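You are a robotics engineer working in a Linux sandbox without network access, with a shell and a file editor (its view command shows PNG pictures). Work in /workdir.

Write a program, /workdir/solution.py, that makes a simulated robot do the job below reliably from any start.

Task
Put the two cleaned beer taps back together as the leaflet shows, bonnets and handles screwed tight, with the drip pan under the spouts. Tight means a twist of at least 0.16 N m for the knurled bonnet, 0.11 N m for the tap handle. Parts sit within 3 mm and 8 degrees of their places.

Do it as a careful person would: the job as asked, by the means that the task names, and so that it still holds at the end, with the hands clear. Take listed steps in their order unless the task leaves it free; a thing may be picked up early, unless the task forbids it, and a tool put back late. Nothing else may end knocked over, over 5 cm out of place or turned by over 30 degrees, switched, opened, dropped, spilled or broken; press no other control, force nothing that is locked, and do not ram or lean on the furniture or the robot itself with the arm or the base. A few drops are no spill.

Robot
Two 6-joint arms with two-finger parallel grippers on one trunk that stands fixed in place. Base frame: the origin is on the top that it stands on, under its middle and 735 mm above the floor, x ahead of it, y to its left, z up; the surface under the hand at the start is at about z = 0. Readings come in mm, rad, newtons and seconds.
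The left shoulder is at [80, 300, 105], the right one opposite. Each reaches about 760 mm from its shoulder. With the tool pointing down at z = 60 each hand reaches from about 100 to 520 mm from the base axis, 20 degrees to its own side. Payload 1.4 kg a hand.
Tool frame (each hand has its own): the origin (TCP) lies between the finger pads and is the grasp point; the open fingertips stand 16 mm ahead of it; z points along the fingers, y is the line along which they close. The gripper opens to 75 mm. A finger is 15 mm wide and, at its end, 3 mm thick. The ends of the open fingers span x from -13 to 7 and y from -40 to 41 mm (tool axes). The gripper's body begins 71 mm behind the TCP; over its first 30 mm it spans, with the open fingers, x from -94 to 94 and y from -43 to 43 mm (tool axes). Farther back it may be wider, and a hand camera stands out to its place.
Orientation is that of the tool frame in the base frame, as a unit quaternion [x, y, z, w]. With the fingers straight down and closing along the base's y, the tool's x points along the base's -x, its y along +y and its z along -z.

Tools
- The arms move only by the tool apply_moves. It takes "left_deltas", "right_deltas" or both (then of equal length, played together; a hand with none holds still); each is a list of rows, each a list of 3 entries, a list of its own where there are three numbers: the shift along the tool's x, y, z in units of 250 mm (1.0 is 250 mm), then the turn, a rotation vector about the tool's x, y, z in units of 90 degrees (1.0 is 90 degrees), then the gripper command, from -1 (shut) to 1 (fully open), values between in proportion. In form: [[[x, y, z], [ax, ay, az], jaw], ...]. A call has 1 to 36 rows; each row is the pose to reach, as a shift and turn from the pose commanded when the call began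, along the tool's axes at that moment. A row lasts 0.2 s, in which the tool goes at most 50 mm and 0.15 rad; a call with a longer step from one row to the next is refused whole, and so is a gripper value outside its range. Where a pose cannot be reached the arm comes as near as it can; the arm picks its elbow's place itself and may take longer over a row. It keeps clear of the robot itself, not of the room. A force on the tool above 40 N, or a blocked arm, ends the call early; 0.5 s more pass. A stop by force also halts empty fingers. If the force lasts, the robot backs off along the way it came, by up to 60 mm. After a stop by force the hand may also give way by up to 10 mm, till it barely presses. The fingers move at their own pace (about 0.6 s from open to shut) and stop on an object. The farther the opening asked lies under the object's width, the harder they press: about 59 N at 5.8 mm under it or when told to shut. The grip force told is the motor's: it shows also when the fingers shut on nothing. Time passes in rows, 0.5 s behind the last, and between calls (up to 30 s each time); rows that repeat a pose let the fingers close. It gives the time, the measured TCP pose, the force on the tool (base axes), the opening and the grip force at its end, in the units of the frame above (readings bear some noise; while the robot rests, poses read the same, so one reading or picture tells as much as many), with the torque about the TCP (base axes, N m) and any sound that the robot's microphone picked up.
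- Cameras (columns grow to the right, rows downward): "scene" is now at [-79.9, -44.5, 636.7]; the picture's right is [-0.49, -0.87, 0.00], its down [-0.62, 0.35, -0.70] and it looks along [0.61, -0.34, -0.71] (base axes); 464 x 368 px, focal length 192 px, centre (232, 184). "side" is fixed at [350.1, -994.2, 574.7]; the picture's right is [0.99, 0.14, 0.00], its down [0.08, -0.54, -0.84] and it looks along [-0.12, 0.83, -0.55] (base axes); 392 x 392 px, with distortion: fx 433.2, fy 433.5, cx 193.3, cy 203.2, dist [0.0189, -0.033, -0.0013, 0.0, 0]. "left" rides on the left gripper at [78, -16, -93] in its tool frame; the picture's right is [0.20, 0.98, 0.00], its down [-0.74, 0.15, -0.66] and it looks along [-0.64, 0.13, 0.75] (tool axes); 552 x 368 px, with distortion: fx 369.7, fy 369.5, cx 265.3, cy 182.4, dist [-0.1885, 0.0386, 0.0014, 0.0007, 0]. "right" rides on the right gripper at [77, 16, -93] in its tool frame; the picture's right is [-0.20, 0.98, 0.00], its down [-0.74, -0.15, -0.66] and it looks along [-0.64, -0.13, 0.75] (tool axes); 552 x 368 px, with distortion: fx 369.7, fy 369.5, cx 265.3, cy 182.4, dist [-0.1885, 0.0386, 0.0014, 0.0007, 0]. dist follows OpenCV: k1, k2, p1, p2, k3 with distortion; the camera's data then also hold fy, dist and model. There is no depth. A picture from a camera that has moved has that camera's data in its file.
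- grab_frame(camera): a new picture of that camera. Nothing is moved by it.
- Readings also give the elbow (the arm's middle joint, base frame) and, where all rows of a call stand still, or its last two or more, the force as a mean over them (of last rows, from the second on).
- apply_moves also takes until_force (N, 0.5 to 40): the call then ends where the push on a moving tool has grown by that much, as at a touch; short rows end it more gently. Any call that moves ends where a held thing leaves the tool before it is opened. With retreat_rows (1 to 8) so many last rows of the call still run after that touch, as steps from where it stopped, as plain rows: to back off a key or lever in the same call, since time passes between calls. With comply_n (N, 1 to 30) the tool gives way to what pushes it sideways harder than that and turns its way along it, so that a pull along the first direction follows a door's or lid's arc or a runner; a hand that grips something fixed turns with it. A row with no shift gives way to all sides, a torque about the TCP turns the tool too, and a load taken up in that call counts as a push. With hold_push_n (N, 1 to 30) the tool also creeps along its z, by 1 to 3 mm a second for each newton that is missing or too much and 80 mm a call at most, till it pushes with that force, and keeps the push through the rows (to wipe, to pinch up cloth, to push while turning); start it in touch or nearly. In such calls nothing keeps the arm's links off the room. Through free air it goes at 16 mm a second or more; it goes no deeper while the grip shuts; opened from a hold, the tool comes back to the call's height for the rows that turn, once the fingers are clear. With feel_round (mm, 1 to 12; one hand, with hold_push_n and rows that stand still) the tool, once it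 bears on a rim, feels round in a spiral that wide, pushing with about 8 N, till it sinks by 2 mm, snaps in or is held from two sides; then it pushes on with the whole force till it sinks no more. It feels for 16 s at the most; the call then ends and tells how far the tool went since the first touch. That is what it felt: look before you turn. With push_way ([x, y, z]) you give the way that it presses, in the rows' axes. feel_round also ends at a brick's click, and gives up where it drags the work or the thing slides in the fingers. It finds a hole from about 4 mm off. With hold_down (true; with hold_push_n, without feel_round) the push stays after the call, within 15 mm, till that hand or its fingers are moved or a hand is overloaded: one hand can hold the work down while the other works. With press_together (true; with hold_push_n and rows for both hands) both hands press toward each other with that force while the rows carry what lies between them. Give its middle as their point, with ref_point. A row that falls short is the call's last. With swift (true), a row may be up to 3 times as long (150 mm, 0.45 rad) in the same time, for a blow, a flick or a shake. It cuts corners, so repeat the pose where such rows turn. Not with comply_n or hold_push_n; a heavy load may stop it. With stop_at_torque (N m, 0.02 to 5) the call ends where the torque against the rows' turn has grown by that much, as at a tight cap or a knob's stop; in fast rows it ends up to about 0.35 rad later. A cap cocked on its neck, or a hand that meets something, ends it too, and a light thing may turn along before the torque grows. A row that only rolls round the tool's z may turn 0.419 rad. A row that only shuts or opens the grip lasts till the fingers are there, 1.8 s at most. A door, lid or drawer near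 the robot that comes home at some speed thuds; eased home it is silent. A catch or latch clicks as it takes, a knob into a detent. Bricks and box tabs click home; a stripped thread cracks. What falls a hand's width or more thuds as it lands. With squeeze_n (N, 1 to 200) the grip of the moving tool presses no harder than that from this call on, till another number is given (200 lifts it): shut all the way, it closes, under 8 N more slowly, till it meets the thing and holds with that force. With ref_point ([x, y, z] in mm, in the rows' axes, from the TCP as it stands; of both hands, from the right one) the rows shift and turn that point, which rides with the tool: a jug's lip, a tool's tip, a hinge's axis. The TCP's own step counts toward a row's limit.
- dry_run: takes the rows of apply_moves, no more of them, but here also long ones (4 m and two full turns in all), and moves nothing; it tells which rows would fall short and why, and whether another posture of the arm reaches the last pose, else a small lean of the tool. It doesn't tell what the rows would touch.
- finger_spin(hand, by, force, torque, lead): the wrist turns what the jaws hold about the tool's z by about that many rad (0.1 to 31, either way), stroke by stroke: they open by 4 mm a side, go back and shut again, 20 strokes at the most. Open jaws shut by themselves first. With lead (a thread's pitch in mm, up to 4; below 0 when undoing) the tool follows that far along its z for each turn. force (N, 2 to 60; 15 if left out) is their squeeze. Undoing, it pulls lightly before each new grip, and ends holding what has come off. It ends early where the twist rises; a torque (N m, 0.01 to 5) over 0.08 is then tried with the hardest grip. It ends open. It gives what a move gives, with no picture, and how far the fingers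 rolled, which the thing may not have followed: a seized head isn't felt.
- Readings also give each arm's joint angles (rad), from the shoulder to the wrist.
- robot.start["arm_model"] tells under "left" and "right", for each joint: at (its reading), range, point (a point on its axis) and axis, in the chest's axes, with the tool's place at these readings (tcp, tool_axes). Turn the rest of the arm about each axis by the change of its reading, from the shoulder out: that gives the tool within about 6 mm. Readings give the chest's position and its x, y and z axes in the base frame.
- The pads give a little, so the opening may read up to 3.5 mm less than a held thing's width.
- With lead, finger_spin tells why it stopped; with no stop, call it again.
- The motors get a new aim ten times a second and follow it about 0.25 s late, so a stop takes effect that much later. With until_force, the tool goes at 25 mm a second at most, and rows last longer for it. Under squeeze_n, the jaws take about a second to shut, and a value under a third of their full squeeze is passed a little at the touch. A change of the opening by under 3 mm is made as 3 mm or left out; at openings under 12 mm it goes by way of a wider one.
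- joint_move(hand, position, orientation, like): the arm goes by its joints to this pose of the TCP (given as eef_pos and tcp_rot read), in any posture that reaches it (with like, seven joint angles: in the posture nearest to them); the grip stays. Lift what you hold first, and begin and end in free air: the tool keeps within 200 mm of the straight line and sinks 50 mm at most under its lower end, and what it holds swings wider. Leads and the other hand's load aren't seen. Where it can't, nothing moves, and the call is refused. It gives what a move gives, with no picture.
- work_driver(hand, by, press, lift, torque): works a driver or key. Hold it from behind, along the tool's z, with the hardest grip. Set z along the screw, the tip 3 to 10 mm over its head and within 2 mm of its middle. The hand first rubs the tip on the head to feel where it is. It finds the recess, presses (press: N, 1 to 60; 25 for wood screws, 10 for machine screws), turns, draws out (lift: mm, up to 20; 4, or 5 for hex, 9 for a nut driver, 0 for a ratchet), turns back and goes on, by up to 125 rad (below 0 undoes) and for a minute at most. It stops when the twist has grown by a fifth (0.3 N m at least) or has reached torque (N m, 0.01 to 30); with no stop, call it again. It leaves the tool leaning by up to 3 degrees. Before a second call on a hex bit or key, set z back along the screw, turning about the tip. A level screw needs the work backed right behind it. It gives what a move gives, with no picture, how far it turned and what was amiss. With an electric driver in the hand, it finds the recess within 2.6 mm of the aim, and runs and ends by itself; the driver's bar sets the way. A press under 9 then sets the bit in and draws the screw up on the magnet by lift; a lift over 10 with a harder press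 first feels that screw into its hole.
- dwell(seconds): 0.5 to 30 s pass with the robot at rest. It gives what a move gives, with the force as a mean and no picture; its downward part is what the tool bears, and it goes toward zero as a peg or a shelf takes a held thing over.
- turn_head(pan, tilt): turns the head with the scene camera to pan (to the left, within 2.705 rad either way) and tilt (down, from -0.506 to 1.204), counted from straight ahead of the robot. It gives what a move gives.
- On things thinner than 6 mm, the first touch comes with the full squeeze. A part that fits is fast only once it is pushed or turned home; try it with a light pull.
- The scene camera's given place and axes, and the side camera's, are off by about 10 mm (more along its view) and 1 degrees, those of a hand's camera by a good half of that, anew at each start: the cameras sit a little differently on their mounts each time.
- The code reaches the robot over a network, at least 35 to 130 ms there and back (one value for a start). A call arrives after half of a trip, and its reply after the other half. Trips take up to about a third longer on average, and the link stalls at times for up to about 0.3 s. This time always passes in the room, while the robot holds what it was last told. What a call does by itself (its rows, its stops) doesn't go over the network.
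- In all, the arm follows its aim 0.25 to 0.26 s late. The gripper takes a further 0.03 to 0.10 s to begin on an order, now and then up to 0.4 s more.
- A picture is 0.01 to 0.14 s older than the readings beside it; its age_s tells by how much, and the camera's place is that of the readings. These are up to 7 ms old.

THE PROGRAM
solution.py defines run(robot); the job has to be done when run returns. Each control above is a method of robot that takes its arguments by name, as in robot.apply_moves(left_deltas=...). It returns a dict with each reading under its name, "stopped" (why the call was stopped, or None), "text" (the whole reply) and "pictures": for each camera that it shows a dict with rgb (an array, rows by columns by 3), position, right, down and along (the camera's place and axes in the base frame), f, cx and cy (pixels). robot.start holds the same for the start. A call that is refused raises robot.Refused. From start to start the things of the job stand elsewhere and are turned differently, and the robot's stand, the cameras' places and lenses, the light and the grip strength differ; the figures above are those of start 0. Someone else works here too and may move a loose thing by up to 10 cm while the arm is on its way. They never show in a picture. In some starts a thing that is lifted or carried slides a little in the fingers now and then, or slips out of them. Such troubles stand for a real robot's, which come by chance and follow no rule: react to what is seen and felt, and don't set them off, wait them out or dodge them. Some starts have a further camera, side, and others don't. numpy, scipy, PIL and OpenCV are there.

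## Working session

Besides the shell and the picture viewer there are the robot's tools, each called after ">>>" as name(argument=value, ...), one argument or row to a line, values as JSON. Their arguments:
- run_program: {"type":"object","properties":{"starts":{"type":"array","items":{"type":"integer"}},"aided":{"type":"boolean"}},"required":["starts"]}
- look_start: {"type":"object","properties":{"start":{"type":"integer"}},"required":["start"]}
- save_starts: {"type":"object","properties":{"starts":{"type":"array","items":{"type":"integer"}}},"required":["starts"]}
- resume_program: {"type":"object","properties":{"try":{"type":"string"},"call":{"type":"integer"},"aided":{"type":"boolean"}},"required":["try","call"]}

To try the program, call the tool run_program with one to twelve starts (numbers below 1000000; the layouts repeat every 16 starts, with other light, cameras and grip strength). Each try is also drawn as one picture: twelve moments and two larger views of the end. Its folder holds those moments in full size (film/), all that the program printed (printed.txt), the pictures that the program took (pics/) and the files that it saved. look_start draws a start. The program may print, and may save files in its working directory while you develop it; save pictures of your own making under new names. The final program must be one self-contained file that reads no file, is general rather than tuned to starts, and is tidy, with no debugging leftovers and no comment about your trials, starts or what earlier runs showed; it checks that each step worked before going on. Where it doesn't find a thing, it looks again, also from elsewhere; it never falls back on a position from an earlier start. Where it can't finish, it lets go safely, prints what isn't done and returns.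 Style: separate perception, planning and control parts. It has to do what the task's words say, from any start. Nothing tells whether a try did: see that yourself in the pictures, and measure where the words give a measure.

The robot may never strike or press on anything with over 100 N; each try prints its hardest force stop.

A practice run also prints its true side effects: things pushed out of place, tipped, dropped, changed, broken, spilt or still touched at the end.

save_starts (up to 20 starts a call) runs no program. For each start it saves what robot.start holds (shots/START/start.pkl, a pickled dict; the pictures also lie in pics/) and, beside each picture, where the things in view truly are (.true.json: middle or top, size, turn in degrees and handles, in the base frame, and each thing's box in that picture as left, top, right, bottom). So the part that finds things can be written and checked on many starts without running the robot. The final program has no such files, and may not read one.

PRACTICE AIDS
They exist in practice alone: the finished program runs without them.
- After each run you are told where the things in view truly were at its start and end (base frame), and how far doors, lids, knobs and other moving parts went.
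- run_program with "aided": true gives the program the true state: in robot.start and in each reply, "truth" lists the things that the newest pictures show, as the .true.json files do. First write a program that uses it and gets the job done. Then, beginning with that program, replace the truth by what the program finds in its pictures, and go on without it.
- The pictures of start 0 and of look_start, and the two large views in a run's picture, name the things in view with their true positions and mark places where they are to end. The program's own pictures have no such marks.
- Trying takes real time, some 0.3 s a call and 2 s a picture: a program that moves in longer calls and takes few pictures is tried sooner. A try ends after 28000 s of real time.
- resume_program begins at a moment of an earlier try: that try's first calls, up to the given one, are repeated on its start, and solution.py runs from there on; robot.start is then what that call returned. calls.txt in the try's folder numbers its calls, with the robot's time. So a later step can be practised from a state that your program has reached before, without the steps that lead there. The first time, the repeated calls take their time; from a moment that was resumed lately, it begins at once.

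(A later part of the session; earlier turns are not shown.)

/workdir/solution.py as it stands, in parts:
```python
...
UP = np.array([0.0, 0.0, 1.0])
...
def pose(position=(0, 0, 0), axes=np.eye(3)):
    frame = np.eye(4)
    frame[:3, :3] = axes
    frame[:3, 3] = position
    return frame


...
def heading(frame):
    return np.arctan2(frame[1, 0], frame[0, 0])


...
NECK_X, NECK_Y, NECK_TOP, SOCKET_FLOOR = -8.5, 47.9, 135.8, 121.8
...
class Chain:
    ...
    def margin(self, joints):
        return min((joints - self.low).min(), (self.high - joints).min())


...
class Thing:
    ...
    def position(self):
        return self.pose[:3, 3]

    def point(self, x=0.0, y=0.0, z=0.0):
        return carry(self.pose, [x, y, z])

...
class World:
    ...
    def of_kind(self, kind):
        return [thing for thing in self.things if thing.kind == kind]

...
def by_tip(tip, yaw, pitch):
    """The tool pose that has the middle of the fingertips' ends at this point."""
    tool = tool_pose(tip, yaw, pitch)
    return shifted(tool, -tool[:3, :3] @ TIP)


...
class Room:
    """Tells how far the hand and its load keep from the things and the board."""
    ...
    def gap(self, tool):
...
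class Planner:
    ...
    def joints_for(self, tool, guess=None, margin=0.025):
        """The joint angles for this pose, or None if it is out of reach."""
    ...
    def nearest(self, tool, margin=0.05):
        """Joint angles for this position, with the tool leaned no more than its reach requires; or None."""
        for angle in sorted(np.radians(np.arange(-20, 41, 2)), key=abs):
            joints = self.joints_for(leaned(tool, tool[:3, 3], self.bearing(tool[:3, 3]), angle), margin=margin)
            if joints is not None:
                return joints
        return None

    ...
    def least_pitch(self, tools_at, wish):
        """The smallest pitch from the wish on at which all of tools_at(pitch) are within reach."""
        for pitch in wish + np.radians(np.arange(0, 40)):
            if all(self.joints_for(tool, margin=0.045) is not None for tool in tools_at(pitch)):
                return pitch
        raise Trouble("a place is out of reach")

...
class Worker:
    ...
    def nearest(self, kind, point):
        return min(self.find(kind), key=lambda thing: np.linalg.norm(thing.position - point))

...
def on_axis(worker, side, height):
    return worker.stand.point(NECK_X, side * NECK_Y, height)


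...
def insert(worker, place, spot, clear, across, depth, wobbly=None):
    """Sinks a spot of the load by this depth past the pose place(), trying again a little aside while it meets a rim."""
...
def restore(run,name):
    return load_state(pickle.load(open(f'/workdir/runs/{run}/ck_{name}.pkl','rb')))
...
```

View /workdir/tmp/m.png

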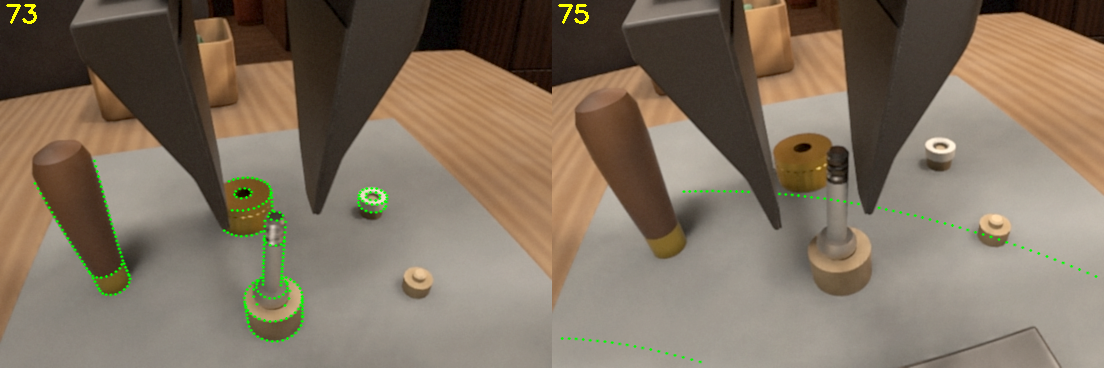

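```bash
cd /workdir && export PYTHONPATH=$PYTHONPATH:dev && cat > dev/yaw1.py <<'EOF'
import sys,os,numpy as np
os.makedirs('/workdir/tmp/fake',exist_ok=True); os.chdir('/workdir/tmp/fake'); sys.path.insert(0,'/workdir')
import solution as M
from solution import *
for run in sys.argv[1:]:
    w=M.restore(run,'lever-1'); slot=heading(w.stand.pose); plan=w.plan
    pitch=plan.least_pitch(lambda pitch: [by_tip(on_axis(w,-1,NECK_TOP+40),slot+turn,pitch) for turn in (-.45,0,.45)],np.radians(8))
    for part in sorted(w.world.of_kind('lever'),key=lambda t:t.position[1]):
        room=Room([t for t in w.world.things if t is not part and t.kind!='holder'],30); s=''
        for yaw in np.radians([-110,-90,-70,-45,0,45,70,80,90,110]):
            tools=[by_tip(part.point(z=10)+UP*r,yaw,pitch) for r in (0,15,40)]+[by_tip(part.point(z=10),yaw,pitch)@pose((0,0,-87))]
            J=[plan.joints_for(t,margin=0) for t in tools[:3]]+[plan.nearest(tools[3],0)]
            s+=f' {np.degrees(yaw):.0f}:'+('X' if any(j is None for j in J) else f'{min(plan.chain.margin(j) for j in J):.2f}')+f'/{min(room.gap(t) for t in tools):.0f}'
        print(run,round(np.degrees(pitch)),part.position.round()[1],s)
EOF
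python dev/yaw1.py 025_start14 024_start3 024_start8 023_start0
```

```text
025_start14 15 -415.0  -110:0.06/-21 -90:0.16/-22 -70:0.25/-11 -45:0.33/22 0:0.34/28 45:0.17/17 70:0.05/26 80:0.04/28 90:X/27 110:X/18
025_start14 15 -94.0  -110:X/16 -90:X/26 -70:0.03/26 -45:0.07/17 0:0.28/28 45:0.33/24 70:0.27/-10 80:0.23/-13 90:0.18/-21 110:0.08/-21
024_start3 9 -418.0  -110:0.17/-19 -90:0.23/-19 -70:0.27/-2 -45:0.31/19 0:0.31/29 45:0.22/9 70:0.15/11 80:0.12/11 90:0.06/13 110:X/3
024_start3 9 -97.0  -110:X/14 -90:X/21 -70:0.08/21 -45:0.15/17 0:0.26/29 45:0.29/26 70:0.26/-1 80:0.24/-13 90:0.22/-16 110:0.16/-15
024_start8 14 -423.0  -110:0.07/-21 -90:0.16/-21 -70:0.25/-9 -45:0.33/24 0:0.33/28 45:0.17/16 70:0.05/24 80:0.00/26 90:0.00/25 110:X/15
024_start8 14 -103.0  -110:X/15 -90:X/24 -70:0.04/23 -45:0.08/15 0:0.28/28 45:0.32/22 70:0.27/-9 80:0.23/-15 90:0.19/-21 110:0.08/-21
023_start0 9 -428.0  -110:0.18/-19 -90:0.24/-19 -70:0.28/-1 -45:0.32/21 0:0.32/29 45:0.22/7 70:0.15/12 80:0.13/11 90:0.02/13 110:X/2
023_start0 9 -107.0  -110:X/15 -90:X/21 -70:0.09/21 -45:0.17/18 0:0.28/29 45:0.30/24 70:0.27/-2 80:0.25/-15 90:0.22/-16 110:0.17/-15
```

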